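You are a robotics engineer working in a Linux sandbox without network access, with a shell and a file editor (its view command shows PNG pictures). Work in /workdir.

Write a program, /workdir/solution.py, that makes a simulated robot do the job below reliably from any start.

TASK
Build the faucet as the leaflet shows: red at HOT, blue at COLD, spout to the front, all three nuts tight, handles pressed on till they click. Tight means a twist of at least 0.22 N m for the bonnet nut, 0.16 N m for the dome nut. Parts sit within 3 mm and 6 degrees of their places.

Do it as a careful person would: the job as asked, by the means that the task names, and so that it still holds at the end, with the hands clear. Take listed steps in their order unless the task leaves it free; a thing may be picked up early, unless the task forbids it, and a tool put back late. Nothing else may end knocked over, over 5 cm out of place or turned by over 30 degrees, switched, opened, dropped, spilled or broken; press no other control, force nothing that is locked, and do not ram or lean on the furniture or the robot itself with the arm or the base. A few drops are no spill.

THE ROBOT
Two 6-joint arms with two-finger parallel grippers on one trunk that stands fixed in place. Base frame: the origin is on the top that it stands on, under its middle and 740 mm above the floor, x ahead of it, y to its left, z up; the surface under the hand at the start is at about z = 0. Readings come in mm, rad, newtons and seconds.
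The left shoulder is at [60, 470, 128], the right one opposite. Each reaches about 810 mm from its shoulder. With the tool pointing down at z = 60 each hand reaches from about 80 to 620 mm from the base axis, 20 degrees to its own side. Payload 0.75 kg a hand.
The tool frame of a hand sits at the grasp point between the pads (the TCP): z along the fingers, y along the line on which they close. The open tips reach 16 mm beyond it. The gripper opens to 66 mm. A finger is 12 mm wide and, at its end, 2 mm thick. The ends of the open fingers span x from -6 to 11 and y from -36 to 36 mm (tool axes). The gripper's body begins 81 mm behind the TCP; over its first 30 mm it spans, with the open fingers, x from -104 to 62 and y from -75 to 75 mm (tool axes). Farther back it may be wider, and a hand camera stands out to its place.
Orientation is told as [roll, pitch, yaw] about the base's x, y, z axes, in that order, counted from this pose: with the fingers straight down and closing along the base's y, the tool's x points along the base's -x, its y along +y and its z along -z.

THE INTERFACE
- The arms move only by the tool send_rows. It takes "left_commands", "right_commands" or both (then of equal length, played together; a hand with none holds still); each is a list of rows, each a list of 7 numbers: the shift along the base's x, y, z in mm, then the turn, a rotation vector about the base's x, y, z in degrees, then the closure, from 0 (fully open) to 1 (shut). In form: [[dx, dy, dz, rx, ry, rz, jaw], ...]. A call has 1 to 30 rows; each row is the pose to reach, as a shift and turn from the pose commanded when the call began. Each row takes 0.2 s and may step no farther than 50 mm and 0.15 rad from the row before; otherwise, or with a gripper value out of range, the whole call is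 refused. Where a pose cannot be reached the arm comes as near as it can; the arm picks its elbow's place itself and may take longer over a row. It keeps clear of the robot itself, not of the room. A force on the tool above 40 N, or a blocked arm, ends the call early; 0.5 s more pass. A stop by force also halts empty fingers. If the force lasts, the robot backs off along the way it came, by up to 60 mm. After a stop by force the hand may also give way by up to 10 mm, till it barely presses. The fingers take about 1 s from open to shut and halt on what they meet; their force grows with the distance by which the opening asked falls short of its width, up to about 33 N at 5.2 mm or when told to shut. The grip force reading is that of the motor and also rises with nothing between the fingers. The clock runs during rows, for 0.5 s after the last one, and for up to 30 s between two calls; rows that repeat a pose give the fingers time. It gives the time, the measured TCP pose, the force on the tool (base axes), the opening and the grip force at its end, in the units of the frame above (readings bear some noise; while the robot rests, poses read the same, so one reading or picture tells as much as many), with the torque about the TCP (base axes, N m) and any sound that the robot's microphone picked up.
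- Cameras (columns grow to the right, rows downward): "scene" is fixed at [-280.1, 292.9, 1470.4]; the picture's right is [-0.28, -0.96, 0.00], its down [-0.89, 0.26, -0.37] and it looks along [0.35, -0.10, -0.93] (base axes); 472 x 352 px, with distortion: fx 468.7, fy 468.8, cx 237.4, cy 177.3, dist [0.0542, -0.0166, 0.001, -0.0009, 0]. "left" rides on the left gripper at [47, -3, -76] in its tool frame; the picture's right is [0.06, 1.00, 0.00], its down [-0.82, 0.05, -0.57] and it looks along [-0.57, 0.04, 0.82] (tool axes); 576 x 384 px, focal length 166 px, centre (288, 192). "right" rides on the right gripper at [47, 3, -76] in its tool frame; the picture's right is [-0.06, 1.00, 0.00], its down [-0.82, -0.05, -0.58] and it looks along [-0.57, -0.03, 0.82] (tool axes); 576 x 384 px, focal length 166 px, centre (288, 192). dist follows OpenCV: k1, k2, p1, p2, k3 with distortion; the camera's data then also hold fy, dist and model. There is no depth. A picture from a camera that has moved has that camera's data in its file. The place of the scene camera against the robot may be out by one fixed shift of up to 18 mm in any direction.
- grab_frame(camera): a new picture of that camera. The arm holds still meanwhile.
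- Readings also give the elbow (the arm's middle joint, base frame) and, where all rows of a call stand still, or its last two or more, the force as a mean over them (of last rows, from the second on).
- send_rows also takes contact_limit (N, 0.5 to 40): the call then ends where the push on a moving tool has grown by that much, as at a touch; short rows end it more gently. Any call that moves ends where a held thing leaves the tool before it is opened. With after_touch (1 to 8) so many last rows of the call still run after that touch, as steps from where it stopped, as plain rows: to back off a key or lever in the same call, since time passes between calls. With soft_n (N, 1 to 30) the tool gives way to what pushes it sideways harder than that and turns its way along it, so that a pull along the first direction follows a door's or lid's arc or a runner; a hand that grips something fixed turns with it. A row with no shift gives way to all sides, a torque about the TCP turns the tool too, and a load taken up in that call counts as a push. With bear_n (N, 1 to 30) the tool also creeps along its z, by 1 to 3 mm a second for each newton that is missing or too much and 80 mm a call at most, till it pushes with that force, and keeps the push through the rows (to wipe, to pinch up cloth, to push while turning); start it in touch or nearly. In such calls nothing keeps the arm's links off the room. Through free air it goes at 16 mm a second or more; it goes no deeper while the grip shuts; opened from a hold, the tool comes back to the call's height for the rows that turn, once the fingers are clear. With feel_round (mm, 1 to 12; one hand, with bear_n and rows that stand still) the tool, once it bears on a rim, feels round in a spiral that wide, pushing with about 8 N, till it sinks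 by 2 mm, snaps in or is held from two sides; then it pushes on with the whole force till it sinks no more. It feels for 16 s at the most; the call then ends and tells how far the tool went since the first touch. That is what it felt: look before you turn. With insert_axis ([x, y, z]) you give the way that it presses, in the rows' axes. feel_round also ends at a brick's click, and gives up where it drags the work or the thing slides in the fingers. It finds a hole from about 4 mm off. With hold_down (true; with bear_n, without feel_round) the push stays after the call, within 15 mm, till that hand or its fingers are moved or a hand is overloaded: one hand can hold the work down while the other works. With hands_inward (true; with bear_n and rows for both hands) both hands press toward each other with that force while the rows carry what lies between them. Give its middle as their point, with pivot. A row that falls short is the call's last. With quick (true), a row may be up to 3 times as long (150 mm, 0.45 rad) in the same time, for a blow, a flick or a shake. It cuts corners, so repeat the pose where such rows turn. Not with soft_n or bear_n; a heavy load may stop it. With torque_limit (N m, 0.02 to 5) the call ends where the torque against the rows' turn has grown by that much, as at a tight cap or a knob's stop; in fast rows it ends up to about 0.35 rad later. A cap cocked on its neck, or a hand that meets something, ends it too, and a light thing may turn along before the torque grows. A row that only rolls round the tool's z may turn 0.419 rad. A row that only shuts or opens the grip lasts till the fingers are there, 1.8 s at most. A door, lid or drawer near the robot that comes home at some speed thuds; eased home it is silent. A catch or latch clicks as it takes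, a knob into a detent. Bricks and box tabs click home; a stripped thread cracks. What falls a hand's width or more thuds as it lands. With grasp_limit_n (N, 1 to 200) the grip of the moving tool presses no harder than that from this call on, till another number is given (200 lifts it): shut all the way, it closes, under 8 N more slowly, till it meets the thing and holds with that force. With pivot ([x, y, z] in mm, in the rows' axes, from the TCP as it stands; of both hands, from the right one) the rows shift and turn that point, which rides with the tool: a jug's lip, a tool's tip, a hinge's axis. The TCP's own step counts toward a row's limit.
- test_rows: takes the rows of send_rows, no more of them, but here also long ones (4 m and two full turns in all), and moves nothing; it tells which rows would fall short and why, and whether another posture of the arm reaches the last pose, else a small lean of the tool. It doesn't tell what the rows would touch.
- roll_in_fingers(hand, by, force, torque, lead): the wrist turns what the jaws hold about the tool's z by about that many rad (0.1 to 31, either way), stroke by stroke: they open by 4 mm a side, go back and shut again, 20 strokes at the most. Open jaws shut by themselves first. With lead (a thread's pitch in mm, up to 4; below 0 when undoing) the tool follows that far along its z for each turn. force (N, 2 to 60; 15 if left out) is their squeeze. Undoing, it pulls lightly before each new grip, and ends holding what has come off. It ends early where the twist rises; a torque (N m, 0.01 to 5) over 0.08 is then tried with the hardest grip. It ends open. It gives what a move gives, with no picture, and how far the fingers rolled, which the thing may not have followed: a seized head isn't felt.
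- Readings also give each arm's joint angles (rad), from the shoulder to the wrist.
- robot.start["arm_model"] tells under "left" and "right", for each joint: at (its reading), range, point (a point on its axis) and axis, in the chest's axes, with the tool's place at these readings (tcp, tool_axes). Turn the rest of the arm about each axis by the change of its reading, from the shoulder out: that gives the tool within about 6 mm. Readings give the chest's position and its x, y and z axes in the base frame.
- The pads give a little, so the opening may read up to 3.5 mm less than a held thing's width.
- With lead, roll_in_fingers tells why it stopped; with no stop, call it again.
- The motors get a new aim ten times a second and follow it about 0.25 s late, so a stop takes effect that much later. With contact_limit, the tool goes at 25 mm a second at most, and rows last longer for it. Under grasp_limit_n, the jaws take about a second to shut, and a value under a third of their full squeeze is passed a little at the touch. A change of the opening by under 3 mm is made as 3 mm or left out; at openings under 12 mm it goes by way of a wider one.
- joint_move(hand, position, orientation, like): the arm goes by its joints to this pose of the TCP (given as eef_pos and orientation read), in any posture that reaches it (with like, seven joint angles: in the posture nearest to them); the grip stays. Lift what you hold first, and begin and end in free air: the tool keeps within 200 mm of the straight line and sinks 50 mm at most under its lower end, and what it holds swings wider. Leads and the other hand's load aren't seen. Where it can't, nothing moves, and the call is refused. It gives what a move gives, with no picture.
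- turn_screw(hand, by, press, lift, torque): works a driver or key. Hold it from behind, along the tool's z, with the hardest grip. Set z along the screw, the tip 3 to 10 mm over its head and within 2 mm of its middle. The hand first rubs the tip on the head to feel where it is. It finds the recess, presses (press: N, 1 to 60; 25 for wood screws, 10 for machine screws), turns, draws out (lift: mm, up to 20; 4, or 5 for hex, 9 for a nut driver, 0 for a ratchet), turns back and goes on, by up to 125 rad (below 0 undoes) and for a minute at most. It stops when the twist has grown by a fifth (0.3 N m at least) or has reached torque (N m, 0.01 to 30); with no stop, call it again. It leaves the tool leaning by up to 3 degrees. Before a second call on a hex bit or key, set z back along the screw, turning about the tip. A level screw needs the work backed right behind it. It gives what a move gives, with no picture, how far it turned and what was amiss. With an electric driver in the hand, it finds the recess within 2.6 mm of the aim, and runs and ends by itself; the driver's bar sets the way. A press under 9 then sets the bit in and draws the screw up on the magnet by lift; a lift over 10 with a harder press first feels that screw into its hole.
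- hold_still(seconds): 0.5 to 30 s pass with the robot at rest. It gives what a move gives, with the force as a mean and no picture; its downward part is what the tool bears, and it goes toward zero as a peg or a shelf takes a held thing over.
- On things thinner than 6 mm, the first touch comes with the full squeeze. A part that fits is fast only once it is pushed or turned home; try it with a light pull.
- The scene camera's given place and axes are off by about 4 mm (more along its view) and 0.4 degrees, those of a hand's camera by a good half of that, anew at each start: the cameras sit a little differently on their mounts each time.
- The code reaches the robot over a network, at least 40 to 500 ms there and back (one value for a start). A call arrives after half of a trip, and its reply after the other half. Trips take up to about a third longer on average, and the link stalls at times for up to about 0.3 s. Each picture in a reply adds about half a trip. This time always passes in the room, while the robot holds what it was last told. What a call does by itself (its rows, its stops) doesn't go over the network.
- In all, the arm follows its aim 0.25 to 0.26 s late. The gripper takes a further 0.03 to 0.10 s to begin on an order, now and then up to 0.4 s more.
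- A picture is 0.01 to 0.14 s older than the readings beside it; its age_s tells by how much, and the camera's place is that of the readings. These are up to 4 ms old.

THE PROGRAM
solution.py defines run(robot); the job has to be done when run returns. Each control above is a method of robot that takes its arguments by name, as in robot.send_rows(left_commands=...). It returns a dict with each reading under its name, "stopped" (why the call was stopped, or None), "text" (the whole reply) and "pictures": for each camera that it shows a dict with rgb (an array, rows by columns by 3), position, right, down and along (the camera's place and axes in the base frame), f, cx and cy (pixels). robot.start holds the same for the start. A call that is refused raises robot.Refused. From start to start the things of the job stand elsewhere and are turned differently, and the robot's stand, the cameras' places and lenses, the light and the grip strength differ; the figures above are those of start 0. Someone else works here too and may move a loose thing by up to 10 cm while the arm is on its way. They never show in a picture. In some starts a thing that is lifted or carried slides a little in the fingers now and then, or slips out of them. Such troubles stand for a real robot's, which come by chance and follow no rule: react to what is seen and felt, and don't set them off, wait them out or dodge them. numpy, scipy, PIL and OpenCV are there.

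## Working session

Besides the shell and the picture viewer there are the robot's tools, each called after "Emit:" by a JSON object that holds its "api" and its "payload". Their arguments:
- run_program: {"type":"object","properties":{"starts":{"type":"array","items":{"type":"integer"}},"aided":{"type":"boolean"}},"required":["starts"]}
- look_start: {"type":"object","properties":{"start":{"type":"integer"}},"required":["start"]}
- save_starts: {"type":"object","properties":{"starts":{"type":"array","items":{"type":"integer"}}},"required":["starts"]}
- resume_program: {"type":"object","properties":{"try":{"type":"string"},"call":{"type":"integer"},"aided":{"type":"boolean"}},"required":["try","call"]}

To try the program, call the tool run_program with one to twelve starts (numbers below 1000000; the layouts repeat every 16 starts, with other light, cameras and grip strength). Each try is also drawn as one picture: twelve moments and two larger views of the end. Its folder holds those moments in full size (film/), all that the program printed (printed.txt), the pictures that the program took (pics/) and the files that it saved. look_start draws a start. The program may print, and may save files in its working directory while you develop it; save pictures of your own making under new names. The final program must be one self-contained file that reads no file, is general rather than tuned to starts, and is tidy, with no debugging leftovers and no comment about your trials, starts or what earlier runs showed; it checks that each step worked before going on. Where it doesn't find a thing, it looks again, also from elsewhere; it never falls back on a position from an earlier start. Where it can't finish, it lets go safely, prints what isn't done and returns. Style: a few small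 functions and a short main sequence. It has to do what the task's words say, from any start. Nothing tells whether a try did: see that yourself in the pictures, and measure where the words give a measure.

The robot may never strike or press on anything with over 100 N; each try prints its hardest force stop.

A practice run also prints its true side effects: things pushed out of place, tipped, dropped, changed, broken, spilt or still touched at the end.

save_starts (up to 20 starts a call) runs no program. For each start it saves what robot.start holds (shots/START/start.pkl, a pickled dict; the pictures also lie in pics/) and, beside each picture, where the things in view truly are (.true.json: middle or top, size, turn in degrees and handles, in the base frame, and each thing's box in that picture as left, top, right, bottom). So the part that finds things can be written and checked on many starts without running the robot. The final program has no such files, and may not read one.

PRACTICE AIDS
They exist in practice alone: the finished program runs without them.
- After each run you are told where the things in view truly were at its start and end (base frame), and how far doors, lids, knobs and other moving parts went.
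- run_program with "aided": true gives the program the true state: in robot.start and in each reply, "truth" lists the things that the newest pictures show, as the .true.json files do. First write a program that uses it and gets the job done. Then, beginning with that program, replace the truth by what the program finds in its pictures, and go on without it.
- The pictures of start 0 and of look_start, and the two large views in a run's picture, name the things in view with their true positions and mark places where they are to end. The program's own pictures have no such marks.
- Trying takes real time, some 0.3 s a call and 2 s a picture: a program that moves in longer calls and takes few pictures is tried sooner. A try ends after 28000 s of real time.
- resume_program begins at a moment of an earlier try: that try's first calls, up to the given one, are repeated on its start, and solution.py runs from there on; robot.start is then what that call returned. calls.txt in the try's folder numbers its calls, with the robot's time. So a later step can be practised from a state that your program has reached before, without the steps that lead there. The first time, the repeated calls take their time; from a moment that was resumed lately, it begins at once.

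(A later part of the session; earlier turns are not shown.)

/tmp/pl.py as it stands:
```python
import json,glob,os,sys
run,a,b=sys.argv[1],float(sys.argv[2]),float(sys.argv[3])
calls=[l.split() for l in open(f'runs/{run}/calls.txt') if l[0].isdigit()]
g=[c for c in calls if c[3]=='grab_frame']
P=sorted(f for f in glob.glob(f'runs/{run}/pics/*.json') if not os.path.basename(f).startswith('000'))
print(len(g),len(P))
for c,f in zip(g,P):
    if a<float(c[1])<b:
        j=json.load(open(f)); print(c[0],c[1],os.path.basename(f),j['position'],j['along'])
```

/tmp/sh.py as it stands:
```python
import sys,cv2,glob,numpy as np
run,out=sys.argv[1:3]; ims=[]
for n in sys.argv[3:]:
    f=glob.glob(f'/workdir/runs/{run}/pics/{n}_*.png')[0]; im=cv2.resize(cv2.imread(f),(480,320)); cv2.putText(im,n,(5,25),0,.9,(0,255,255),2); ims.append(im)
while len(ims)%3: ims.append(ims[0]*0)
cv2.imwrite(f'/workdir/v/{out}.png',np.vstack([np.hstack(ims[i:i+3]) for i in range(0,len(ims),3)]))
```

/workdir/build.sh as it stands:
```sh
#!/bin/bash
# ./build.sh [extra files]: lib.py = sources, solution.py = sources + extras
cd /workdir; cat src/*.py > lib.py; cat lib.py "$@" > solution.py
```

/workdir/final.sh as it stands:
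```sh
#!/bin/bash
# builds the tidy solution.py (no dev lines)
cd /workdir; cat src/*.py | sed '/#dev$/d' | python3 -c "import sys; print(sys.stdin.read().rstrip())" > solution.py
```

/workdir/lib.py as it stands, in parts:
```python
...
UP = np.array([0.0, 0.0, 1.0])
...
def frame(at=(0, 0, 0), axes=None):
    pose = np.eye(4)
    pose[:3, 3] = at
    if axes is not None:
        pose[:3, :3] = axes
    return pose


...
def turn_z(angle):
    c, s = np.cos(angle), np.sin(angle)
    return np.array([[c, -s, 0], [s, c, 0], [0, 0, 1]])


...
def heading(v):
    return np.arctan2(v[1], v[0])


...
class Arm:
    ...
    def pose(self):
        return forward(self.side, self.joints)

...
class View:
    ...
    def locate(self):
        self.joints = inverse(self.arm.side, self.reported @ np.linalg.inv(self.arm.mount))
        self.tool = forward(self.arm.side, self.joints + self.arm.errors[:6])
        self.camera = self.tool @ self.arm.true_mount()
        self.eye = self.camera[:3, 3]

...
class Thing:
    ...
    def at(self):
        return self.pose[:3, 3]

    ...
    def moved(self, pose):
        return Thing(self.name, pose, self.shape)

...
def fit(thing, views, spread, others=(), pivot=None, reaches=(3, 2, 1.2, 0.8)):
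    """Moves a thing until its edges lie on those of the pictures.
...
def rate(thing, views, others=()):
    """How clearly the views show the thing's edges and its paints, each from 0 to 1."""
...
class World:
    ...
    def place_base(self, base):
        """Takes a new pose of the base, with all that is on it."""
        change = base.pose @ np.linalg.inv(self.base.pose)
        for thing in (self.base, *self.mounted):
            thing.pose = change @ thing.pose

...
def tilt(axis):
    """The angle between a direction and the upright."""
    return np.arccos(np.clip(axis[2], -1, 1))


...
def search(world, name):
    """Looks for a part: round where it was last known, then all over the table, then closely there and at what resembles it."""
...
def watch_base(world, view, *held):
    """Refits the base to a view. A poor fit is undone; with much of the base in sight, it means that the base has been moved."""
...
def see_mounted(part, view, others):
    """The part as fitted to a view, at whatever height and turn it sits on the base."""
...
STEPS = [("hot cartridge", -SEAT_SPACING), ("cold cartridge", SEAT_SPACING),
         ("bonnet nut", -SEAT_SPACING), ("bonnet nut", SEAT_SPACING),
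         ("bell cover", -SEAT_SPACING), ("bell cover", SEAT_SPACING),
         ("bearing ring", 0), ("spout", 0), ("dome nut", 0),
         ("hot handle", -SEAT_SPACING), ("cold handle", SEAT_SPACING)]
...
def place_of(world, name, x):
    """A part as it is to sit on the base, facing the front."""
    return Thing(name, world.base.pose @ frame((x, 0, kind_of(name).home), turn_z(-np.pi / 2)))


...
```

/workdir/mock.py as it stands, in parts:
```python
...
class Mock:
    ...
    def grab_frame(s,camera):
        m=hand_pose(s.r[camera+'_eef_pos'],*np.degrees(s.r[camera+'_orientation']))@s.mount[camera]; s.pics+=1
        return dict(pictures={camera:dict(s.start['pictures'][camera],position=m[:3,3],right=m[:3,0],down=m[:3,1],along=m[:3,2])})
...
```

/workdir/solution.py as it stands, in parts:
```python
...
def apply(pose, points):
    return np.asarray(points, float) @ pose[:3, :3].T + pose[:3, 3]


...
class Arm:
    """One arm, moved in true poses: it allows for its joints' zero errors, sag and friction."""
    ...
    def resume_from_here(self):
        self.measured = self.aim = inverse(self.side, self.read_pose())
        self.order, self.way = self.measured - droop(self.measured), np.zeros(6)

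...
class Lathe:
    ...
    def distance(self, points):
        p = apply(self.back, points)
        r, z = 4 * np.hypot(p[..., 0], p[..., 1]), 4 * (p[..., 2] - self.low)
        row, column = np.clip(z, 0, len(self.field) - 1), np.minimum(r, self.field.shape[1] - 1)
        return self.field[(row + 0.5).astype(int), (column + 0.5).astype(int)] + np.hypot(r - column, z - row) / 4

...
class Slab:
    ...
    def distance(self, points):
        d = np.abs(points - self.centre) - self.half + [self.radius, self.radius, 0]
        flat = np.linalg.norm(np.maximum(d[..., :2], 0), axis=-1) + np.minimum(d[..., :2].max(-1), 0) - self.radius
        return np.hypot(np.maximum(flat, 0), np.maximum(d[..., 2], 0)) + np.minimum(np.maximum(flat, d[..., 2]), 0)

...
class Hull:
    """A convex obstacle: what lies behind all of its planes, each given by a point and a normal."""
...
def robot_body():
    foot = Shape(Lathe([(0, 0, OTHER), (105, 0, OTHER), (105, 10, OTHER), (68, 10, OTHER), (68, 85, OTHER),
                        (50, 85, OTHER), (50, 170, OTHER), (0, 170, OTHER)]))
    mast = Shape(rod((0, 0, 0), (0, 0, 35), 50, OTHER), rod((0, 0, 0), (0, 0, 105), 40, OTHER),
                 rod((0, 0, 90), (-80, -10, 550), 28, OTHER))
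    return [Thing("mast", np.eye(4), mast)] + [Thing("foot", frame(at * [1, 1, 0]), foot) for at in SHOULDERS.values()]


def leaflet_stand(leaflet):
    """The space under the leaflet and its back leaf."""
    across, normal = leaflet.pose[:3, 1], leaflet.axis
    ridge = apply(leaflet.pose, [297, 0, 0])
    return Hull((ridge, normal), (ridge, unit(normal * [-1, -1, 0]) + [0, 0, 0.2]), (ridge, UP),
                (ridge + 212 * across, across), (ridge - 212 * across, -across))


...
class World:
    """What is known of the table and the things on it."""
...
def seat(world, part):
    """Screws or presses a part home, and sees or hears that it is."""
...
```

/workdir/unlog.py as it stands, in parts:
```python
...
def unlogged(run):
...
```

```bash
cd /workdir && ./build.sh rec.py >/dev/null; ./final.sh; ./py /tmp/pl.py 035_start358 840 1020; cat off.py | head -60; cat > /tmp/s3.py <<'EOF'
from unlog import *
w,view=unlogged('035_358')
w.place_base(w.base.moved(frame((373,183,0),turn_z(np.radians(78)))))
w.mounted=[place_of(w,n,x) for n,x in STEPS[:7]]
ims=[]
for n in (510,522,534,546,557):
    v=view(n); v.locate() if hasattr(v,'locate') else None
    watch_base(w,v)
    part=place_of(w,'spout',0)
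    seen=see_mounted(part,v,w.things)
    print(n,'base',np.round(w.base.at,1),np.round(np.degrees(heading(w.base.pose[:3,0])),1),np.round(w.base.score,2),'spout lift %.1f'%(seen.at[2]-part.at[2]),np.round(seen.at-part.at,1),'tilt %.1f yaw %.1f'%(np.degrees(tilt(seen.axis)),np.degrees(heading(seen.pose[:3,0]))),np.round(seen.score,2))
    for lift in (0,2,4,6,8,12):
        t=Thing('spout',frame(part.at+lift*UP,turn_z(np.radians(-6))))
        f=fit(t,[v],[0.5,0.5,2,0.02,0.02,0.1],w.things,frame(t.at))
        print('    ',lift,np.round(rate(t,[v],w.things),2),'->',np.round(f.at-part.at,1),'tilt %.1f yaw %.1f'%(np.degrees(tilt(f.axis)),np.degrees(heading(f.pose[:3,0]))),np.round(rate(f,[v],w.things),2))
EOF
./py /tmp/s3.py; ./py /tmp/sh.py 035_start358 a 504 505 510 522 534 546
```

```text
106 106
425 846.4 471_left.json [343.5, 280.2, 234.0] [0.1591, -0.6085, -0.7775]
427 851.4 473_left.json [336.1, 504.6, 184.1] [0.5937, -0.1015, -0.7982]
429 853.5 475_left.json [336.5, 504.6, 152.7] [0.5871, -0.0929, -0.8042]
434 861.2 480_left.json [336.2, 504.5, 178.6] [0.5872, -0.1026, -0.8029]
437 871.4 483_left.json [495.3, 169.9, 255.6] [-0.636, 0.0037, -0.7717]
442 877.5 488_left.json [487.8, 169.3, 242.8] [-0.5847, -0.0106, -0.8112]
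444 880.1 491_left.json [488.3, 169.8, 240.8] [-0.5824, -0.0151, -0.8127]
446 882.6 493_left.json [488.2, 170.0, 239.7] [-0.5822, -0.0157, -0.8129]
448 885.1 495_left.json [488.1, 170.3, 237.4] [-0.5816, -0.0167, -0.8134]
450 887.6 497_left.json [488.5, 171.1, 236.3] [-0.5797, -0.0194, -0.8146]
453 893.0 500_left.json [488.9, 172.1, 227.2] [-0.5798, -0.0246, -0.8144]
455 895.6 502_left.json [488.9, 171.5, 219.4] [-0.581, -0.0205, -0.8136]
457 898.4 504_left.json [488.9, 171.4, 215.7] [-0.5799, -0.0208, -0.8145]
458 899.6 505_left.json [488.9, 171.5, 215.3] [-0.5801, -0.0205, -0.8143]
463 906.8 510_left.json [465.5, 167.2, 242.1] [-0.6174, 0.0263, -0.7863]
475 925.1 522_left.json [467.6, 166.1, 239.7] [-0.6245, 0.027, -0.7806]
486 942.6 534_left.json [468.2, 166.3, 239.6] [-0.6211, 0.0298, -0.7831]
498 961.2 546_left.json [467.0, 169.2, 241.0] [-0.6222, 0.0269, -0.7824]
509 978.2 557_left.json [466.6, 168.1, 239.1] [-0.6202, 0.0273, -0.7839]
"""offline helpers: rebuild Views from a run's log"""
from lib import *
from tools import *
np.set_printoptions(precision=1,suppress=True,linewidth=200)
class FakeRobot:
    def __init__(s,start): s.start=start
def replay(run):
    D=pickle.load(open(f'/workdir/runs/{run}/log.pkl','rb'))
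    rb=FakeRobot(D['start']); arms={s:Arm(rb,s) for s in('left','right')}
    for n in D['notes']:
        if n[1]=='errors':
            arms[n[2]].errors=n[3]
            if len(n)>4: arms[n[2]].mount=n[4]
    tags={n[0]-1:n[3] for n in D['notes'] if n[1]=='view'}
    views=[]; files=iter(sorted((p for p in glob.glob(f'/workdir/runs/{run}/pics/*.png') if int(p.split('/')[-1].split('_')[0])>0),key=lambda p:int(p.split('/')[-1].split('_')[0])))
    for i,(name,kw,r) in enumerate(D['log']):
        if name=='grab_frame':
            p=r['pictures'][kw['camera']]
            if p['rgb'] is None: p['rgb']=np.ascontiguousarray(cv2.imread(next(files))[...,::-1])
            if kw['camera']=='scene': continue
            a=arms[kw['camera']]; v=View(a,r['pictures'][a.side]); v.tag=tags.get(i,''); v.call=i+1; v.truth=r.get('truth'); views.append(v)
        elif name!='test_rows':
            for a in arms.values(): a.reply=r
    for a in arms.values():
        vs=[v for v in views if v.arm is a][:len(TOURS[a.side])]
        if vs: a.table_tint=table_tint(vs); a.white=white_level(vs)
    return D,arms,views
def crop(v,P,half,size=400,img=None):
    """undistorted virtual-camera crop centred on point P, upright; half = half width in mm"""
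    P=np.array(P,float); z=unit(P-v.eye); x=unit(np.cross(z,UP)) if abs(z[2])<0.97 else unit(np.cross(z,-v.camera[:3,1])); y=np.cross(z,x)
    g=np.linspace(-half,half,size); G=P+g[None,:,None]*x+g[:,None,None]*y
    px=v.project(G).astype(np.float32)
    im=cv2.remap(v.rgb if img is None else img,px[...,0],px[...,1],cv2.INTER_CUBIC)
    def to(Q):
        d=np.asarray(Q,float)-v.eye; d=d*((P-v.eye)@z/(d@z))[...,None]+v.eye-P
        return (np.stack([d@x,d@y],-1)+half)/(2*half)*(size-1)
    return im,to
def overlay(v,shape,pose,P,half,size=450,col=(0,255,0)):
    im,to=crop(v,P,half,size); im=im.copy()
    eye=apply(np.linalg.inv(pose),v.eye); p,d=shape.edges(eye,1.5)
    st=np.geomspace(1.2,120,22); vis=(shape.distance(p[:,None]+unit(eye-p)[:,None]*st[:,None]).min(1)>-0.25)&(shape.distance(p)>-.4)
    for x,y in to(apply(pose,p[vis])): cv2.circle(im,(int(round(x)),int(round(y))),0,col,-1); cv2.circle(im,(int(round(x))+1,int(round(y))),0,col,-1)
    return im
TOURLOG={int(p.split('start')[1])%16:p.split('/')[-1] for p in glob.glob('/workdir/runs/00[89]_start*')}
def true_pose(t):
    n={'faucet base':'base','swivel spout':'spout'}.get(t['name'],t['name'])
    if n not in SHAPES: return None
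    c=t['centre']; z=t['foot_top_z'][0]; a=turn_z(np.radians(t['yaw']))
    if n=='spout':
        a=turn_z(np.radians(t['yaw']-90)); return Thing(n,frame(np.array([c[0],c[1],z])-a@[91,0,0],a))
    return Thing(n,frame([c[0],c[1],z],a))
COLS=np.array([(255,0,0),(0,0,255),(255,210,0),(170,170,170),(0,170,0),(70,30,0)],np.float32)
def paintim(p): return np.clip(p@COLS,0,255).astype(np.uint8)
def tourviews(s):
    D,arms,views=replay(TOURLOG[s])
    for a,(e,m) in zip((arms['left'],arms['right']),pickle.load(open(f'/workdir/cal/cal{s}.pkl','rb'))): a.errors=e; a.mount=m
    for v in views: v.locate()
    return arms,views
510 base [373.9 188.2   1.7] 77.9 [0.6 0.5] spout lift 23.9 [ 0.2  0.4 23.9] tilt 3.0 yaw -12.8 [0.7 1. ]
     0 [0.5 0.6] -> [ 0.2  0.4 -1.1] tilt 1.1 yaw -7.2 [0.5 0.7]
     2 [0.5 0.6] -> [0.2 0.4 0.3] tilt 1.2 yaw -7.2 [0.5 0.7]
     4 [0.5 0.6] -> [-0.   0.1  4. ] tilt 0.8 yaw -7.2 [0.5 0.6]
     6 [0.5 0.6] -> [0.  0.1 5.1] tilt 0.8 yaw -7.2 [0.5 0.7]
     8 [0.5 0.5] -> [-0.  0.  7.] tilt 0.6 yaw -7.1 [0.5 0.7]
     12 [0.5 0.6] -> [ 0.1  0.1 10.9] tilt 1.5 yaw -7.4 [0.5 0.6]
522 base [374.  188.    1.5] 77.9 [0.6 0.5] spout lift 23.2 [ 0.2  0.4 23.2] tilt 2.3 yaw -12.4 [0.7 1. ]
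     0 [0.5 0.6] -> [ 0.1  0.4 -0.9] tilt 1.3 yaw -7.4 [0.5 0.7]
     2 [0.5 0.6] -> [ 0.2  0.4 -0.4] tilt 1.2 yaw -7.3 [0.5 0.7]
     4 [0.5 0.6] -> [0.  0.2 3.8] tilt 1.1 yaw -7.3 [0.5 0.7]
     6 [0.5 0.6] -> [0.  0.1 5.7] tilt 0.8 yaw -7.1 [0.5 0.7]
     8 [0.5 0.6] -> [0.  0.1 6.9] tilt 0.6 yaw -7.1 [0.5 0.7]
     12 [0.5 0.6] -> [ 0.1  0.1 11.1] tilt 1.1 yaw -7.3 [0.5 0.7]
534 base [373.7 188.6   1.3] 77.9 [0.6 0.5] spout lift 23.6 [ 0.1  0.2 23.6] tilt 2.6 yaw -12.1 [0.7 1. ]
     0 [0.5 0.6] -> [-0.   0.2 -0.9] tilt 0.8 yaw -7.0 [0.5 0.7]
     2 [0.5 0.6] -> [0.  0.1 0.1] tilt 0.9 yaw -7.0 [0.5 0.7]
     4 [0.5 0.6] -> [-0.   0.1  3.9] tilt 0.7 yaw -7.1 [0.5 0.7]
     6 [0.5 0.6] -> [0.1 0.  4.5] tilt 0.7 yaw -6.9 [0.5 0.7]
     8 [0.5 0.6] -> [-0.  -0.   7.5] tilt 0.1 yaw -6.6 [0.5 0.7]
     12 [0.5 0.6] -> [ 0.   0.1 12. ] tilt 1.0 yaw -7.2 [0.5 0.7]
546 base [373.8 187.9   1.6] 77.9 [0.6 0.5] spout lift 22.3 [ 0.2  0.4 22.3] tilt 2.5 yaw -11.8 [0.7 1. ]
     0 [0.5 0.7] -> [ 0.1  0.4 -1.2] tilt 1.2 yaw -6.8 [0.5 0.7]
     2 [0.5 0.7] -> [ 0.2  0.4 -0.6] tilt 1.2 yaw -6.8 [0.5 0.7]
     4 [0.5 0.7] -> [0.1 0.3 3.9] tilt 1.0 yaw -6.7 [0.5 0.7]
     6 [0.5 0.6] -> [0.1 0.4 5.6] tilt 1.2 yaw -7.0 [0.5 0.7]
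     8 [0.5 0.7] -> [0.1 0.4 7. ] tilt 1.2 yaw -6.9 [0.5 0.7]
     12 [0.5 0.6] -> [-0.2  0.5 13.4] tilt 1.4 yaw -7.2 [0.6 0.7]
557 base [373.9 188.2   1.3] 77.8 [0.6 0.5] spout lift 20.1 [-0.2  0.5 20.1] tilt 1.5 yaw -12.0 [0.7 1. ]
     0 [0.5 0.7] -> [-0.1  0.2 -1. ] tilt 0.9 yaw -6.8 [0.5 0.7]
     2 [0.5 0.6] -> [ 0.   0.2 -0.2] tilt 0.8 yaw -6.7 [0.5 0.7]
     4 [0.5 0.6] -> [-0.2  0.2  4.9] tilt 1.4 yaw -7.1 [0.5 0.7]
     6 [0.5 0.6] -> [-0.2  0.2  6.4] tilt 1.5 yaw -7.2 [0.5 0.7]
     8 [0.5 0.6] -> [-0.1  0.2  7.2] tilt 1.2 yaw -7.1 [0.5 0.7]
     12 [0.5 0.6] -> [-0.2  0.3 12.6] tilt 1.8 yaw -7.4 [0.6 0.7]
```

View /workdir/v/a.png

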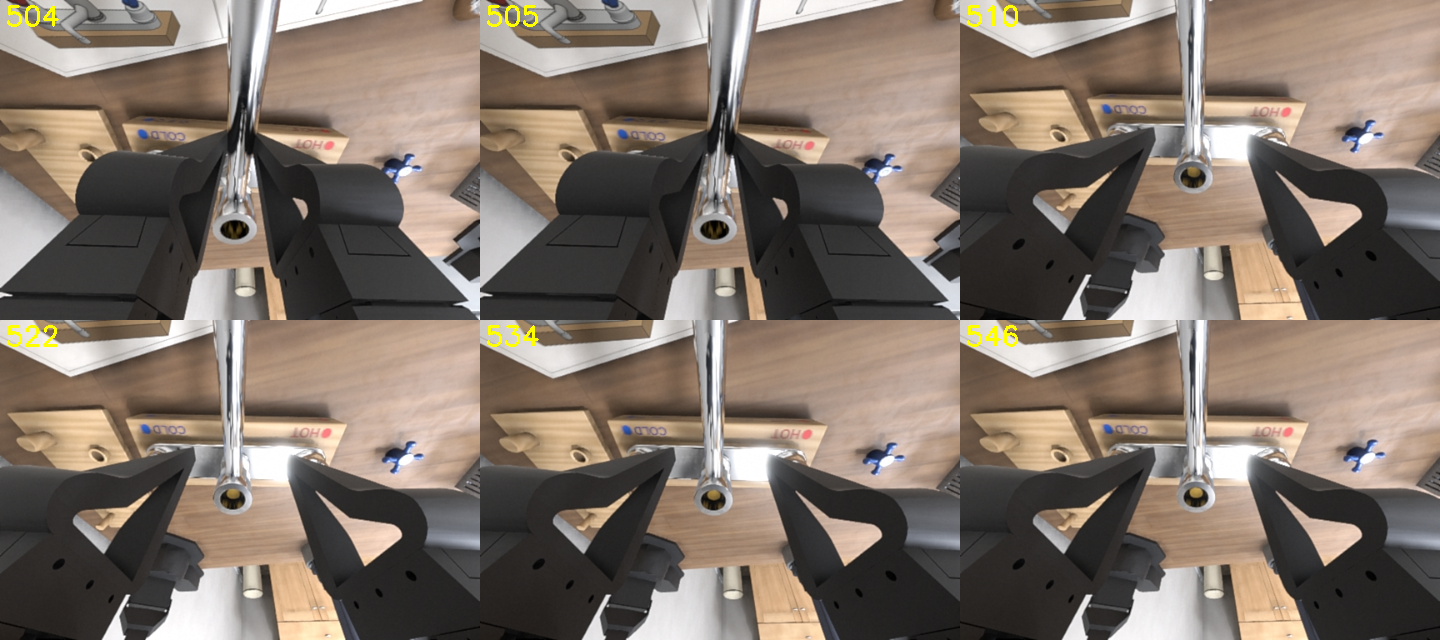

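```bash
cd /workdir && cat f.sh; for r in runs/03[0-4]*/ runs/02[5-9]*/; do [ -f $r/trace.txt ] && python3 - $r <<'EOF'
import sys,re
L=open(sys.argv[1]+'trace.txt').read().split('\n')
out=[];on=False;n=0
for l in L:
    if 'inspect: spout' in l:
        m=re.search(r'spout \[(.*?)\] tilt (\d+)',l); z=float(m.group(1).split()[2])
        if n: out.append(f'press{n}(F{last})'); n=0
        out.append(f'z{z:.0f}/t{m.group(2)}'); on=True
    elif on and ' press:' in l:
        n+=1; last=re.search(r'F \[(.*?)\]',l).group(1).split()[2]
    elif on and ' move:' in l: break
print(sys.argv[1][5:-1],int(sys.argv[1].split('start')[1][:-1])%16,*out)
EOF
done; sed -n 1,193p src/b_arm.py
```

```text
# f <run> <fromcall> <tocall> [width]
f () { awk -v a=$2 -v b=$3 '{n=substr($1,2)+0; if(substr($1,1,1)=="#") c=n; if(c>=a&&c<=b) print}' runs/${1/_/_start}/trace.txt | grep -v '!! hardest press' | sed 's/score //; s/true-seen/ts/' | cut -c1-${4:-170}; }
030_start256 0 z71/t1 press6(F20.9) z70/t1
030_start258 2 z69/t1 press4(F18.4) z68/t1
030_start260 4 z95/t2 press24(F20.) z70/t1
030_start262 6 z70/t1 press6(F15.) z70/t1
030_start265 9 z95/t2 press26(F14.8) z71/t0
030_start270 14 z69/t1 press7(F20.9) z70/t1
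030_start271 15 z89/t2 press18(F15.3) z70/t1
030_start272 0 z71/t1 press5(F18.4) z70/t1
030_start278 6 z90/t1 press18(F17.4) z70/t1
030_start287 15 z70/t1 press9(F16.9) z69/t1
030_start288 0 z71/t1 press6(F19.7) z70/t1
030_start303 15 z92/t2 press24(F14.8) z70/t1
033_start320 0 z70/t1 z70/t1 z70/t1 press5(F17.2) z70/t1 z70/t1
033_start322 2 z86/t2 z84/t2 z84/t2 press13(F16.1) z68/t1 z68/t1
033_start326 6 z70/t2 z70/t1 z70/t1 press8(F16.1) z70/t1 z70/t1 z70/t1
033_start330 10 z69/t0 z70/t1 z70/t1 press7(F18.5) z70/t1 z69/t0
033_start331 11 z86/t2 z70/t1 z71/t1 press9(F12.7) z70/t1 z70/t1
033_start335 15 z84/t1 z70/t0 z70/t1 press9(F17.9) z70/t1 z69/t1
034_start337 1 z75/t0 press9(F16.3) z70/t1
034_start339 3 z95/t3 press25(F13.1) z70/t1
034_start340 4 z89/t2 press16(F19.5) z71/t1
034_start341 5 z98/t3 press25(F19.1) z71/t1
034_start343 7 z78/t1 press10(F17.8) z70/t2
034_start344 8 z95/t2 press21(F16.4) z70/t1
034_start345 9 z95/t2 press25(F12.7) z72/t1
034_start347 11 z70/t1 press7(F16.6) z70/t1
034_start348 12 z70/t1 press8(F15.) z70/t1
034_start349 13 z70/t1 press7(F18.1) z69/t1
034_start350 14 z70/t1 press6(F13.6) z70/t1
034_start351 15 z82/t1 press15(F19.1) z70/t1
025_start100 4 z82/t1 press12(F17.9) z71/t1
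025_start103 7 z84/t1 press17(F17.1) z70/t2
025_start105 9 z98/t3 press25(F14.8) z71/t0
025_start107 11 z95/t3 press22(F18.6) z70/t1
025_start110 14 z69/t1 press5(F17.2) z70/t1
025_start111 15 z91/t2 press13(F17.5) z69/t1
025_start112 0 z86/t2 press18(F15.7) z74/t1
025_start114 2 z67/t0 press5(F23.1) z67/t1
025_start127 15 z85/t1 press17(F19.4) z70/t1
025_start96 0 z86/t3 press15(F16.3) z72/t1
025_start97 1 z71/t1 press7(F17.9) z70/t0
025_start98 2 z68/t1 press5(F22.6) z69/t2
026_start128 0 z92/t2 press20(F17.1) z74/t1
026_start131 3 z71/t1 press9(F18.8) z71/t1
026_start133 5 z70/t1 press7(F14.2) z70/t1
026_start134 6 z89/t2 press16(F16.8) z71/t2
026_start136 8 z92/t2 press22(F13.2) z71/t1
026_start138 10 z79/t1 press10(F17.4) z70/t1
026_start140 12 z69/t2 press8(F17.4) z70/t2
026_start141 13 z81/t0 press12(F17.) z70/t1
026_start143 15
026_start144 0 z91/t2 press21(F14.3) z71/t1
026_start150 6 z70/t1 press7(F16.8) z71/t2
026_start159 15 z89/t2 press17(F15.3) z69/t0
027_start160 0 z91/t2 press13(F19.8) z72/t1
027_start161 1 z70/t1 press7(F17.1) z70/t0
027_start162 2
027_start163 3 z85/t1 press17(F15.8) z70/t0
027_start164 4 z110/t0 z105/t1 z69/t0
027_start165 5 z80/t1 press12(F15.2) z71/t1
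027_start166 6 z88/t2 press17(F15.4) z70/t1
027_start167 7
027_start168 8 z70/t1 press8(F13.3) z70/t1
027_start170 10 z72/t2 press8(F17.9) z70/t1
027_start174 14 z69/t0 press7(F18.4) z70/t1
027_start175 15 z89/t1 press21(F11.8) z69/t1
028_start176 0 z87/t1 press16(F15.6) z71/t0
028_start177 1 z92/t2 press22(F13.8) z70/t0
028_start182 6 z71/t1 press6(F14.7) z70/t1
028_start183 7
028_start186 10 z69/t1 press5(F15.7) z69/t1
028_start191 15 z72/t1 z88/t1 z118/t0
029_start192 0 z72/t2 press5(F17.5) z72/t1
029_start194 2 z68/t1 press6(F14.8) z68/t1
029_start207 15 z69/t1 press8(F19.) z69/t1
029_start208 0 z71/t2 press5(F18.) z71/t1
029_start210 2 z68/t1 press5(F21.9) z68/t1
029_start223 15 z92/t1 press21(F19.9) z69/t1
029_start224 0 z75/t1 press9(F14.6) z72/t1
029_start239 15 z76/t0 press13(F14.) z69/t1
029_start240 0 z70/t1 press5(F19.3) z70/t1
029_start255 15 z92/t1 press22(F17.6) z70/t1
# --------------------------------------------------------------------- arm

OPEN = 66.0
FRICTION = np.array([2.5, 11.0, 5.0, 2.5, 2.8, 3.0]) * 1e-3
DEADBAND = np.array([1.2, 2.5, 2.0, 3.0, 3.0, 5.0]) * 1e-3


def droop(q):
    """How far the joints hang from their orders under the arm's weight."""
    return np.array([0.0, 2 + 20 * np.sin(q[1]), 1.5, 0.0, 9.5, 0.0]) * 1e-3


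class Arm:
    """One arm, moved in true poses: it allows for its joints' zero errors, sag and friction."""

    def __init__(self, robot, side):
        self.robot, self.side, self.reply = robot, side, robot.start
        self.errors = np.zeros(12)
        self.mount = np.linalg.inv(self.read_pose()) @ camera_frame(robot.start["pictures"][side])
        self.sag, self.friction = np.array([0, 0.005, 0, 0, 0, 0]), FRICTION.copy()
        self.closure, self.clicked, self.setbacks = 0.0, False, []
        self.table_tint = self.white = self.wall = None
        self.resume_from_here()
        self.order = inverse(side, frame(self.reading("eef_pos"), DOWN))

    def reading(self, name):
        return self.reply[f"{self.side}_{name}"]

    def read_pose(self):
        return hand_pose(self.reading("eef_pos"), *np.degrees(self.reading("orientation")))

    def true_mount(self):
        return frame(self.errors[6:9]) @ self.mount @ frame(axes=turn(self.errors[9:]))

    @property
    def gap(self):
        return self.reading("finger_gap")

    @property
    def shut(self):
        return self.closure == 1

    @property
    def joints(self):
        return self.measured + self.errors[:6]

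    @property
    def pose(self):
        return forward(self.side, self.joints)

    @property
    def planned(self):
        return self.aim + self.errors[:6]

    @property
    def goal(self):
        return forward(self.side, self.planned)

    @property
    def lag(self):
        """How far the tool stands above where it was sent."""
        return self.pose[2, 3] - self.goal[2, 3]

    @property
    def twist(self):
        return abs(self.reading("ft_torque")[2])

    @property
    def push(self):
        return self.reading("contact_force")[2]

    def look(self):
        view = View(self, self.robot.grab_frame(camera=self.side)["pictures"][self.side])
        self.measured = view.joints
        self.robot.seen(view)  #dev
        return view

    def resume_from_here(self):
        self.measured = self.aim = inverse(self.side, self.read_pose())
        self.order, self.way = self.measured - droop(self.measured), np.zeros(6)

    def send(self, orders, **options):
        """Plays joint orders as rows. Returns why the robot stopped, or None."""
        start = forward(self.side, self.order)
        poses = [forward(self.side, order) for order in orders]
        rows = [[*(pose[:3, 3] - start[:3, 3]), *np.degrees(turn_vector(pose[:3, :3] @ start[:3, :3].T)), self.closure]
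                for pose in poses]
        try:
            self.reply = self.robot.send_rows(**{f"{self.side}_commands": rows}, **options)
        except self.robot.Refused as refusal:
            self.aim = self.measured
            return f"the move was refused: {refusal}"
        self.order, self.measured = orders[-1], inverse(self.side, self.read_pose())
        self.clicked |= any(sound in str(self.reply.get("heard")) for sound in ("click", "snap"))
        stop = self.reply["stopped"] or next((key for key in self.reply if "out of reach" in key), None)
        if stop:
            self.resume_from_here()
        return stop

    def follow(self, path, rest=1, firm=True, **options):
        """Runs through true joint vectors. A firm arm leads each moving joint by its friction."""
        orders, reached = [self.order], self.measured
        for q in path:
            self.aim = q - self.errors[:6]
            moving = (np.abs(self.aim - reached) > DEADBAND) | (not firm)
            self.way = np.where(moving, np.sign(self.aim - reached) * firm, self.way)
            reached = np.where(moving, self.aim, reached)
            order = np.where(moving, self.aim - droop(q) - self.sag + self.way * self.friction, orders[-1])
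            count = int(rows_between(forward(self.side, orders[-1]), forward(self.side, order)) / 1.35) + 1
            orders += list(np.linspace(orders[-1], order, count + 1)[1:])
        orders = orders[1:] + orders[-1:] * rest
        while orders:
            start, count = forward(self.side, self.order), 1
            while count < min(30, len(orders)) and angle_between(forward(self.side, orders[count]), start) < 2.9:
                count += 1
            stop = self.send(orders[:count], **options)
            if stop:
                return stop
            orders = orders[count:]
        return None

    def swing(self, q):
        """Goes to a posture through free air by turning all joints evenly, starting afresh after a stop."""
        for _ in range(4):
            stop = self.follow(joint_path(self.side, self.planned, q), rest=2) or self.check_step()
            if not stop:
                break
        return stop

    def check_step(self, tolerance=16.0):
        """In free air, takes up the orders anew if the tool rests far from where it was sent. Tells if so."""
        if np.linalg.norm((self.pose - self.goal)[:3, 3]) < tolerance:
            return None
        self.resume_from_here()
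        return "the arm is out of step with its orders"

    def slide(self, pose, step=25.0, **options):
        """Goes to a pose along a straight line, as far as the joints reach, unless that swings the elbow against the wall."""
        line, limit = straight_path(self.side, self.goal, pose, step), max(past_limits(self.planned), 0) + 0.05
        path = list(itertools.takewhile(lambda q: past_limits(q) < limit, line))
        room = self.wall.distance(np.array([elbow_at(self.side, q) for q in (self.planned, *path)]))
        if room.min() < min(room[0] - 2, 55):
            return "the elbow would touch the wall"
        return self.follow(path, **options) or ("the pose is out of reach" if len(path) < len(line) else None)

    def roll(self, angle, step=0.13, **options):
        """Turns the last joint alone."""
        start = self.planned
        rolls = np.linspace(start[5], angle, int(abs(angle - start[5]) / step) + 2)[1:]
        return self.follow([np.r_[start[:5], roll] for roll in rolls], **options)

    def learn(self):
        """Takes the joints' present lag, in free air, as a lesson on their sag and friction."""
        surprise = (self.measured - self.order - droop(self.measured) - self.sag + self.way * self.friction) * np.abs(self.way)
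        self.sag = np.clip(self.sag + 0.4 * surprise, -0.035, 0.035)
        self.friction = np.clip(self.friction - 0.12 * surprise * self.way, 0.5 * FRICTION, 2 * FRICTION)

    def settle(self, tolerance=0.9, rounds=5):
        """Nudges the joints until the tool rests where it was sent."""
        for _ in range(rounds):
            must(self.check_step(24))
            self.learn()
            miss = self.goal[:3, 3] - self.pose[:3, 3]
            if np.linalg.norm(miss * [1, 1, 0.4]) < tolerance:
                break
            self.follow([self.planned])

    def set_gap(self, gap):
        self.closure = float(np.clip(1 - gap / OPEN, 0, 1))
        return self.send([self.order] * 2)


def angle_between(a, b):
    return np.linalg.norm(turn_vector(a[:3, :3] @ b[:3, :3].T))


def rows_between(a, b):
    return max(np.linalg.norm(a[:3, 3] - b[:3, 3]) / 35, angle_between(a, b) / 0.105)


def joint_path(side, start, end):
    """Postures from start to end, close enough together to be rows."""
    poses = [forward(side, q) for q in np.linspace(start, end, 9)]
    return list(np.linspace(start, end, int(8 * max(map(rows_between, poses, poses[1:]))) + 2)[1:])


def straight_path(side, start, end, step):
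    shift, spin = end[:3, 3] - start[:3, 3], turn_vector(end[:3, :3] @ start[:3, :3].T)
    count = int(max(np.linalg.norm(shift) / step, np.linalg.norm(spin) / 0.1)) + 1
    return [inverse(side, frame(start[:3, 3] + t * shift, turn(t * spin) @ start[:3, :3]))
            for t in np.arange(1, count + 1) / count]
```

```bash
cd /workdir && cat > /tmp/mk358.py <<'EOF'
from unlog import *
w,view=unlogged('035_358')
L=lambda a:'np.array('+repr(np.asarray(a,float).tolist())+')'
arms=''.join(f"    a=arms[{k}]; a.errors={L(a.errors)}; a.table_tint={L(a.table_tint)}.astype(np.float32); a.white={L(a.white)}.astype(np.float32); a.wall=wall\n" for k,a in enumerate(w.arms))
wall=w.arms[0].wall
open('r358.py','w').write(f'''

def _world(robot):
    pics={{s:robot.robot.grab_frame(camera=s)["pictures"][s] for s in ("left","right")}}
    robot.start={{**robot.start,"pictures":pics}}
    arms=[Arm(robot,"left"),Arm(robot,"right")]
    wall=Hull.__new__(Hull); wall.normals={L(wall.normals)}; wall.levels={L(wall.levels)}
{arms}
    for a in arms: a.resume_from_here()
    w=World.__new__(World); w.arms=arms
    w.base=Thing("base",frame((373.9,188.2,1.5),turn_z(np.radians(77.9)))); w.board=Thing("board",{L(w.board.pose)}); w.leaflet=Thing("leaflet",{L(w.leaflet.pose)})
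    w.fittings=Thing("fittings",w.board.pose); w.loose=[]; w.absent=[]; w.last_seen={{}}; w.base_astray=False
    w.fixed=[wall,leaflet_stand(w.leaflet)]; w.body=robot_body()
    w.mounted=[place_of(w,n,x) for n,x in STEPS[:8]]
    return w
def _run(robot):
    w=_world(robot)
    robot.log+=[("x",{{}},{{}})]*50
    try: seat(w,w.mounted[-1]); print("seated")
    except Lost as e: print(e)
    print("\\n".join(_OUT))
''')
print(w.leaflet.at, np.degrees(heading(w.leaflet.pose[:3,1])), type(w.arms[0].white), type(w.arms[0].table_tint))
w.place_base(w.base.moved(frame((373.9,188.2,1.5),turn_z(np.radians(77.9)))))
for lift in (0,10,24):
  for yaw in (-12,-6):
    s=Thing('spout',frame(w.base.at+(70+lift)*UP,turn_z(np.radians(yaw)))); print(lift,yaw,w.fixed[1].distance(apply(s.pose,s.shape.points)).min())
EOF
./py /tmp/mk358.py && ./build.sh rec.py r358.py && tail -22 solution.py | cut -c1-200
```

```text
[523.1 181.7   3.3] 91.37907566133863 <class 'numpy.float32'> <class 'numpy.ndarray'>
0 -12 7.817470388133188
0 -6 4.56783319309784
10 -12 12.434956520483524
10 -6 9.185319325448177
24 -12 18.89943710577404
24 -6 15.649799910738693

def _world(robot):
    pics={s:robot.robot.grab_frame(camera=s)["pictures"][s] for s in ("left","right")}
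    robot.start={**robot.start,"pictures":pics}
    arms=[Arm(robot,"left"),Arm(robot,"right")]
    wall=Hull.__new__(Hull); wall.normals=np.array([[-0.009999500037496747, -0.9999500037496877, 0.0]]); wall.levels=np.array([-641.7679124065495])
    a=arms[0]; a.errors=np.array([-0.030733699369165868, 0.007134917664612645, -0.003403071891953027, 0.11324151938031797, -0.006242267120738297, -0.012962469989671264, 0.4225351230999914, -0.05043339
    a=arms[1]; a.errors=np.array([-0.010712192956364107, -0.002364000239709941, 0.0003813196938701312, 0.06160694015378175, -0.02912378589450802, 0.036614808767144257, -1.3339668526883255, 0.286504891

    for a in arms: a.resume_from_here()
    w=World.__new__(World); w.arms=arms
    w.base=Thing("base",frame((373.9,188.2,1.5),turn_z(np.radians(77.9)))); w.board=Thing("board",np.array([[0.9878438706168118, 0.1554493077655715, 0.0, 349.0336322523337], [-0.1554493077655715, 0.98
    w.fittings=Thing("fittings",w.board.pose); w.loose=[]; w.absent=[]; w.last_seen={}; w.base_astray=False
    w.fixed=[wall,leaflet_stand(w.leaflet)]; w.body=robot_body()
    w.mounted=[place_of(w,n,x) for n,x in STEPS[:8]]
    return w
def _run(robot):
    w=_world(robot)
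    robot.log+=[("x",{},{})]*50
    try: seat(w,w.mounted[-1]); print("seated")
    except Lost as e: print(e)
    print("\n".join(_OUT))
```

Emit:
{"api": "resume_program", "payload": {"try": "035_start358", "call": 462, "aided": true}}

```text
start 358: the program ran to its end; ended at 1019 s after 81 calls; force stops 0; side effects: none; picture: runs/037_start358/film.png
truly, at the start (base frame, mm): faucet base middle [396.0, 167.0, 63.0], turned 75.0 degrees; hot cartridge middle [461.0, 406.0, 36.0], turned -142.0 degrees; bell cover middle [210.0, 148.0, 14.0], turned -140.0 degrees; cold cartridge middle [176.0, 330.0, 24.0], turned 126.0 degrees; bell cover middle [113.0, 46.0, 14.0], turned -121.0 degrees; bearing ring middle [255.0, 443.0, 22.0], turned -99.0 degrees; swivel spout middle [364.0, 502.0, 57.0], turned -99.0 degrees; bonnet nut middle [233.0, 47.0, 8.0], turned -86.0 degrees; hot handle middle [469.0, -187.0, 13.0], turned -48.0 degrees; bonnet nut middle [199.0, -175.0, 8.0], turned -66.0 degrees; cold handle middle [311.0, -94.0, 13.0], turned 176.0 degrees; dome nut middle [522.0, -94.0, 11.0], turned -127.0 degrees; small-parts cup middle [389.0, -380.0, 50.0], turned -92.0 degrees; mesh lid middle [409.0, -473.0, 13.0], turned -87.0 degrees; slotted lid middle [409.0, -563.0, 13.0], turned -88.0 degrees; cutlery cup middle [249.0, -380.0, 50.0], turned -88.0 degrees
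truly, at the end (base frame, mm): faucet base middle [373.0, 183.0, 63.0], turned 78.0 degrees; hot cartridge middle [352.0, 83.0, 84.0], turned 162.0 degrees; bell cover middle [352.0, 83.0, 74.0], turned 144.0 degrees; bell cover middle [395.0, 281.0, 74.0], turned 60.0 degrees; bearing ring middle [373.0, 183.0, 68.0], turned 117.0 degrees; swivel spout middle [464.0, 171.0, 113.0], turned 83.0 degrees; hot handle middle [469.0, -187.0, 13.0], turned -48.0 degrees; cold handle middle [311.0, -94.0, 13.0], turned 176.0 degrees; dome nut middle [522.0, -94.0, 11.0], turned -127.0 degrees; small-parts cup middle [389.0, -380.0, 50.0], turned -92.0 degrees; cutlery cup middle [249.0, -380.0, 50.0], turned -88.0 degrees; faucet leaflet middle [618.0, 176.0, 133.0], turned -89.0 degrees; mesh lid middle [409.0, -473.0, 13.0], turned -87.0 degrees; cutlery cup middle [389.0, -282.0, 50.0], turned -93.0 degrees; cutlery cup middle [249.0, -282.0, 50.0], turned -89.0 degrees; slotted lid middle [409.0, -563.0, 13.0], turned -88.0 degrees
70.8 189.1 155.7] miss [-0.6  0.4  5.2] F [ 0.   0.2 14.9] Tz -0.03 q6 2.67 gap 27.7
#101 base: base [374.  187.9   1.6] tilt 0 yaw 77.8 score 0.69/0.63 true-seen [ -1.   -4.9 -21.1] foot 0 tilt 0 yaw 78
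#101 inspect: spout [374.1 188.4  93.2] tilt 2 yaw -11.7 score 0.70/0.99 true-seen [ 1.6 -6.6 -3.7] foot 75 tilt 6 yaw 79
#107 press: [370.8 187.9 157.4] miss [-0.7 -0.7  1.2] F [ 1.5 -0.7  3.7] Tz -0.01 q6 2.67 gap 27.8
#108 press: [371.2 187.7 155.8] miss [-0.4 -0.9  2.6] F [ 1.1 -1.3  6.8] Tz -0.05 q6 2.67 gap 27.7
#109 press: [371.2 187.7 155.6] miss [-0.4 -0.9  3.9] F [-0.7 -0.8 11.5] Tz -0.01 q6 2.67 gap 27.7
#110 press: [371.2 187.7 155.4] miss [-0.4 -0.9  5.2] F [ 1.  -1.6 11.5] Tz -0.07 q6 2.67 gap 27.7
#111 press: [371.3 187.9 155. ] miss [-0.3 -0.7  6.3] F [ 0.4 -0.1 15.1] Tz -0.03 q6 2.67 gap 27.7
#112 press: [371.2 187.9 154.8] miss [-0.4 -0.6  7.6] F [-0.3  0.5 14.9] Tz -0.05 q6 2.67 gap 27.7
#113 press: [371.1 187.9 154.5] miss [-0.4 -0.6  8.8] F [-1.8 -0.2 15.7] Tz -0.04 q6 2.67 gap 27.7
#114 press: [370.5 187.9 147.5] miss [-1.1 -0.7  3.4] F [-0.8 -0.4  7.5] Tz -0.04 q6 2.67 gap 27.8
#115 press: [370.5 187.9 147.3] miss [-1.1 -0.7  4.7] F [-1.6 -0.2  8.9] Tz -0.06 q6 2.67 gap 27.8
#116 press: [370.3 188.2 144.8] miss [-1.2 -0.4  3.7] F [0.4 0.3 6.9] Tz -0.01 q6 2.67 gap 27.8
#117 press: [370.4 188.1 144.3] miss [-1.2 -0.5  4.6] F [-0.6  1.   7.8] Tz -0.04 q6 2.67 gap 27.8
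#118 press: [370.4 188.2 140.9] miss [-1.2 -0.4  2.8] F [-0.3 -0.3  5.7] Tz -0.03 q6 2.67 gap 27.7
#119 press: [370.4 188.2 140.6] miss [-1.2 -0.4  3.9] F [-2.6 -0.5  5.9] Tz -0.03 q6 2.67 gap 27.8
#120 press: [370.9 188.  134.8] miss [-0.6 -0.6 -0.3] F [ 1.1 -0.4  3.7] Tz -0.02 q6 2.67 gap 27.8
#121 press: [370.6 188.3 133.5] miss [-0.9 -0.2  1.3] F [ 1.3 -0.9  2.4] Tz -0.01 q6 2.67 gap 27.8
#122 press: [370.6 188.4 131. ] miss [-1.  -0.1  1.9] F [ 0.5 -2.   6.1] Tz -0.04 q6 2.67 gap 27.7
#123 press: [370.8 188.1 130.7] miss [-0.7 -0.4  3.1] F [ 0.7 -0.5  8.7] Tz -0.08 q6 2.67 gap 27.6
#124 press: [370.9 188.1 130.6] miss [-0.6 -0.5  4.4] F [ 1.  -1.4 11.6] Tz 0.03 q6 2.67 gap 27.6
#125 press: [370.8 188.1 130.1] miss [-0.8 -0.5  5.5] F [ 0.2 -1.2 14.5] Tz -0.07 q6 2.67 gap 27.6
#126 press: [370.8 188.  130.1] miss [-0.8 -0.6  6.9] F [-0.3  0.4 15.6] Tz -0.06 q6 2.67 gap 27.6
#127 press: [371.2 187.7 130. ] miss [-0.3 -0.8  8.4] F [-0.8  0.9 14.7] Tz -0.09 q6 2.67 gap 27.9
#128 press: [371.7 187.6 129.8] miss [ 0.1 -0.9  9.7] F [-0.8  0.4 17.9] Tz -0.08 q6 2.67 gap 28.1
```

```bash
cd /workdir && ./final.sh && cut -c1-150 runs/037_start358/trace.txt | head -48; ls runs/037_start358
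```

```text
#53 base: base [373.9 188.3   1.8] tilt 0 yaw 77.9 score 0.70/0.61 true-seen [ -0.9  -5.3 -21.3] foot 0 tilt 0 yaw 78
#53 inspect: spout [373.9 188.6  95.4] tilt 3 yaw -12.9 score 0.71/0.99 true-seen [ 1.4 -7.2 -3.4] foot 73 tilt 7 yaw 78
#58 press: [371.4 188.6 159.6] miss [-0.1 -0.3  1.2] F [ 0.6 -0.5  3.8] Tz -0.04 q6 2.67 gap 27.8
#59 press: [371.3 188.5 158.8] miss [-0.2 -0.4  1.9] F [ 1.5 -0.8  3.3] Tz -0.01 q6 2.67 gap 27.7
#60 press: [371.3 188.2 158.5] miss [-0.2 -0.7  3.1] F [ 1.7 -0.9 11. ] Tz -0.02 q6 2.67 gap 27.7
#63 base: base [373.8 188.2   1.6] tilt 0 yaw 77.8 score 0.69/0.61 true-seen [ -0.8  -5.2 -21.1] foot 0 tilt 0 yaw 78
#63 inspect: spout [373.9 188.5  95.4] tilt 3 yaw -12.7 score 0.72/0.99 true-seen [ 1.5 -7.2 -3.8] foot 73 tilt 7 yaw 78
#66 press: [371.2 188.7 159.4] miss [-0.2 -0.1  1. ] F [ 0.3 -1.4  3.1] Tz -0.01 q6 2.67 gap 27.8
#67 press: [371.2 188.5 158.7] miss [-0.1 -0.3  3.2] F [ 0.8 -1.5 10.4] Tz -0.03 q6 2.67 gap 27.7
#68 press: [371.3 188.4 158.5] miss [ 0.  -0.4  4.5] F [-0.1  0.  13.8] Tz -0.06 q6 2.67 gap 27.8
#69 press: [371.3 188.4 158.3] miss [-0.  -0.4  5.9] F [-0.8 -0.8 14.4] Tz -0.02 q6 2.67 gap 27.8
#70 press: [371.  188.4 158. ] miss [-0.3 -0.4  7.1] F [-2.3  0.2 13.2] Tz -0.02 q6 2.67 gap 27.8
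#71 press: [371.2 188.3 157.7] miss [-0.1 -0.5  8.2] F [-2.5  1.4 16.8] Tz -0.05 q6 2.67 gap 27.9
#74 base: base [373.8 188.    1.6] tilt 0 yaw 77.8 score 0.69/0.61 true-seen [ -0.8  -5.  -21.1] foot 0 tilt 0 yaw 78
#74 inspect: spout [374.  188.3  95.4] tilt 3 yaw -12.2 score 0.72/0.99 true-seen [ 1.2 -6.7 -3.5] foot 74 tilt 6 yaw 78
#80 press: [371.4 188.1 157.7] miss [ 0.  -0.5 -0.8] F [ 0.8 -2.   5. ] Tz -0.06 q6 2.67 gap 27.8
#81 press: [371.2 188.2 157.5] miss [-0.2 -0.4  0.5] F [ 0.3 -1.   4. ] Tz 0.06 q6 2.67 gap 27.8
#82 press: [371.2 188.2 157.3] miss [-0.2 -0.4  3.4] F [-1.8  0.2  5.9] Tz -0.03 q6 2.67 gap 27.9
#83 press: [371.2 188.1 157.2] miss [-0.2 -0.5  4.7] F [-0.1 -0.2 10.4] Tz -0.01 q6 2.67 gap 27.9
#84 press: [371.4 188.3 157. ] miss [-0.  -0.3  6. ] F [-0.6  0.  13.7] Tz -0.02 q6 2.67 gap 27.8
#85 press: [371.3 188.4 156.8] miss [-0.1 -0.2  7.3] F [ 0.9  0.1 16. ] Tz -0.08 q6 2.67 gap 27.8
#86 press: [371.3 188.4 156.5] miss [-0.1 -0.2  8.5] F [-3.   1.3 17.1] Tz -0.08 q6 2.67 gap 27.8
#89 base: base [373.8 188.1   1.7] tilt 0 yaw 77.9 score 0.68/0.62 true-seen [ -0.8  -5.1 -21.2] foot 0 tilt 0 yaw 78
#89 inspect: spout [374.  188.5  95. ] tilt 3 yaw -11.9 score 0.71/0.99 true-seen [ 1.2 -6.4 -3.4] foot 75 tilt 6 yaw 78
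#94 press: [370.6 189.3 156.7] miss [-0.7  0.6 -1.3] F [-3.7  1.6  0.7] Tz -0.02 q6 2.67 gap 28.1
#95 press: [370.7 189.1 156.4] miss [-0.7  0.4  1.4] F [ 2.1 -1.5 11.2] Tz -0.01 q6 2.67 gap 27.7
#96 press: [370.7 189.2 156.2] miss [-0.6  0.5  2.7] F [ 2.  -2.5 12.4] Tz 0.02 q6 2.67 gap 27.7
#97 press: [370.7 189.2 156. ] miss [-0.7  0.5  4. ] F [-2.   1.5  9.1] Tz 0.00 q6 2.67 gap 27.7
#98 press: [370.8 189.1 155.7] miss [-0.6  0.4  5.2] F [ 0.   0.2 14.9] Tz -0.03 q6 2.67 gap 27.7
#101 base: base [374.  187.9   1.6] tilt 0 yaw 77.8 score 0.69/0.63 true-seen [ -1.   -4.9 -21.1] foot 0 tilt 0 yaw 78
#101 inspect: spout [374.1 188.4  93.2] tilt 2 yaw -11.7 score 0.70/0.99 true-seen [ 1.6 -6.6 -3.7] foot 75 tilt 6 yaw 79
#107 press: [370.8 187.9 157.4] miss [-0.7 -0.7  1.2] F [ 1.5 -0.7  3.7] Tz -0.01 q6 2.67 gap 27.8
#108 press: [371.2 187.7 155.8] miss [-0.4 -0.9  2.6] F [ 1.1 -1.3  6.8] Tz -0.05 q6 2.67 gap 27.7
#109 press: [371.2 187.7 155.6] miss [-0.4 -0.9  3.9] F [-0.7 -0.8 11.5] Tz -0.01 q6 2.67 gap 27.7
#110 press: [371.2 187.7 155.4] miss [-0.4 -0.9  5.2] F [ 1.  -1.6 11.5] Tz -0.07 q6 2.67 gap 27.7
#111 press: [371.3 187.9 155. ] miss [-0.3 -0.7  6.3] F [ 0.4 -0.1 15.1] Tz -0.03 q6 2.67 gap 27.7
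#112 press: [371.2 187.9 154.8] miss [-0.4 -0.6  7.6] F [-0.3  0.5 14.9] Tz -0.05 q6 2.67 gap 27.7
#113 press: [371.1 187.9 154.5] miss [-0.4 -0.6  8.8] F [-1.8 -0.2 15.7] Tz -0.04 q6 2.67 gap 27.7
#114 press: [370.5 187.9 147.5] miss [-1.1 -0.7  3.4] F [-0.8 -0.4  7.5] Tz -0.04 q6 2.67 gap 27.8
#115 press: [370.5 187.9 147.3] miss [-1.1 -0.7  4.7] F [-1.6 -0.2  8.9] Tz -0.06 q6 2.67 gap 27.8
#116 press: [370.3 188.2 144.8] miss [-1.2 -0.4  3.7] F [0.4 0.3 6.9] Tz -0.01 q6 2.67 gap 27.8
#117 press: [370.4 188.1 144.3] miss [-1.2 -0.5  4.6] F [-0.6  1.   7.8] Tz -0.04 q6 2.67 gap 27.8
#118 press: [370.4 188.2 140.9] miss [-1.2 -0.4  2.8] F [-0.3 -0.3  5.7] Tz -0.03 q6 2.67 gap 27.7
#119 press: [370.4 188.2 140.6] miss [-1.2 -0.4  3.9] F [-2.6 -0.5  5.9] Tz -0.03 q6 2.67 gap 27.8
#120 press: [370.9 188.  134.8] miss [-0.6 -0.6 -0.3] F [ 1.1 -0.4  3.7] Tz -0.02 q6 2.67 gap 27.8
#121 press: [370.6 188.3 133.5] miss [-0.9 -0.2  1.3] F [ 1.3 -0.9  2.4] Tz -0.01 q6 2.67 gap 27.8
#122 press: [370.6 188.4 131. ] miss [-1.  -0.1  1.9] F [ 0.5 -2.   6.1] Tz -0.04 q6 2.67 gap 27.7
#123 press: [370.8 188.1 130.7] miss [-0.7 -0.4  3.1] F [ 0.7 -0.5  8.7] Tz -0.08 q6 2.67 gap 27.6
calls.txt
film
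film.png
log.pkl
pics
printed.txt
solution.py
trace.txt
```

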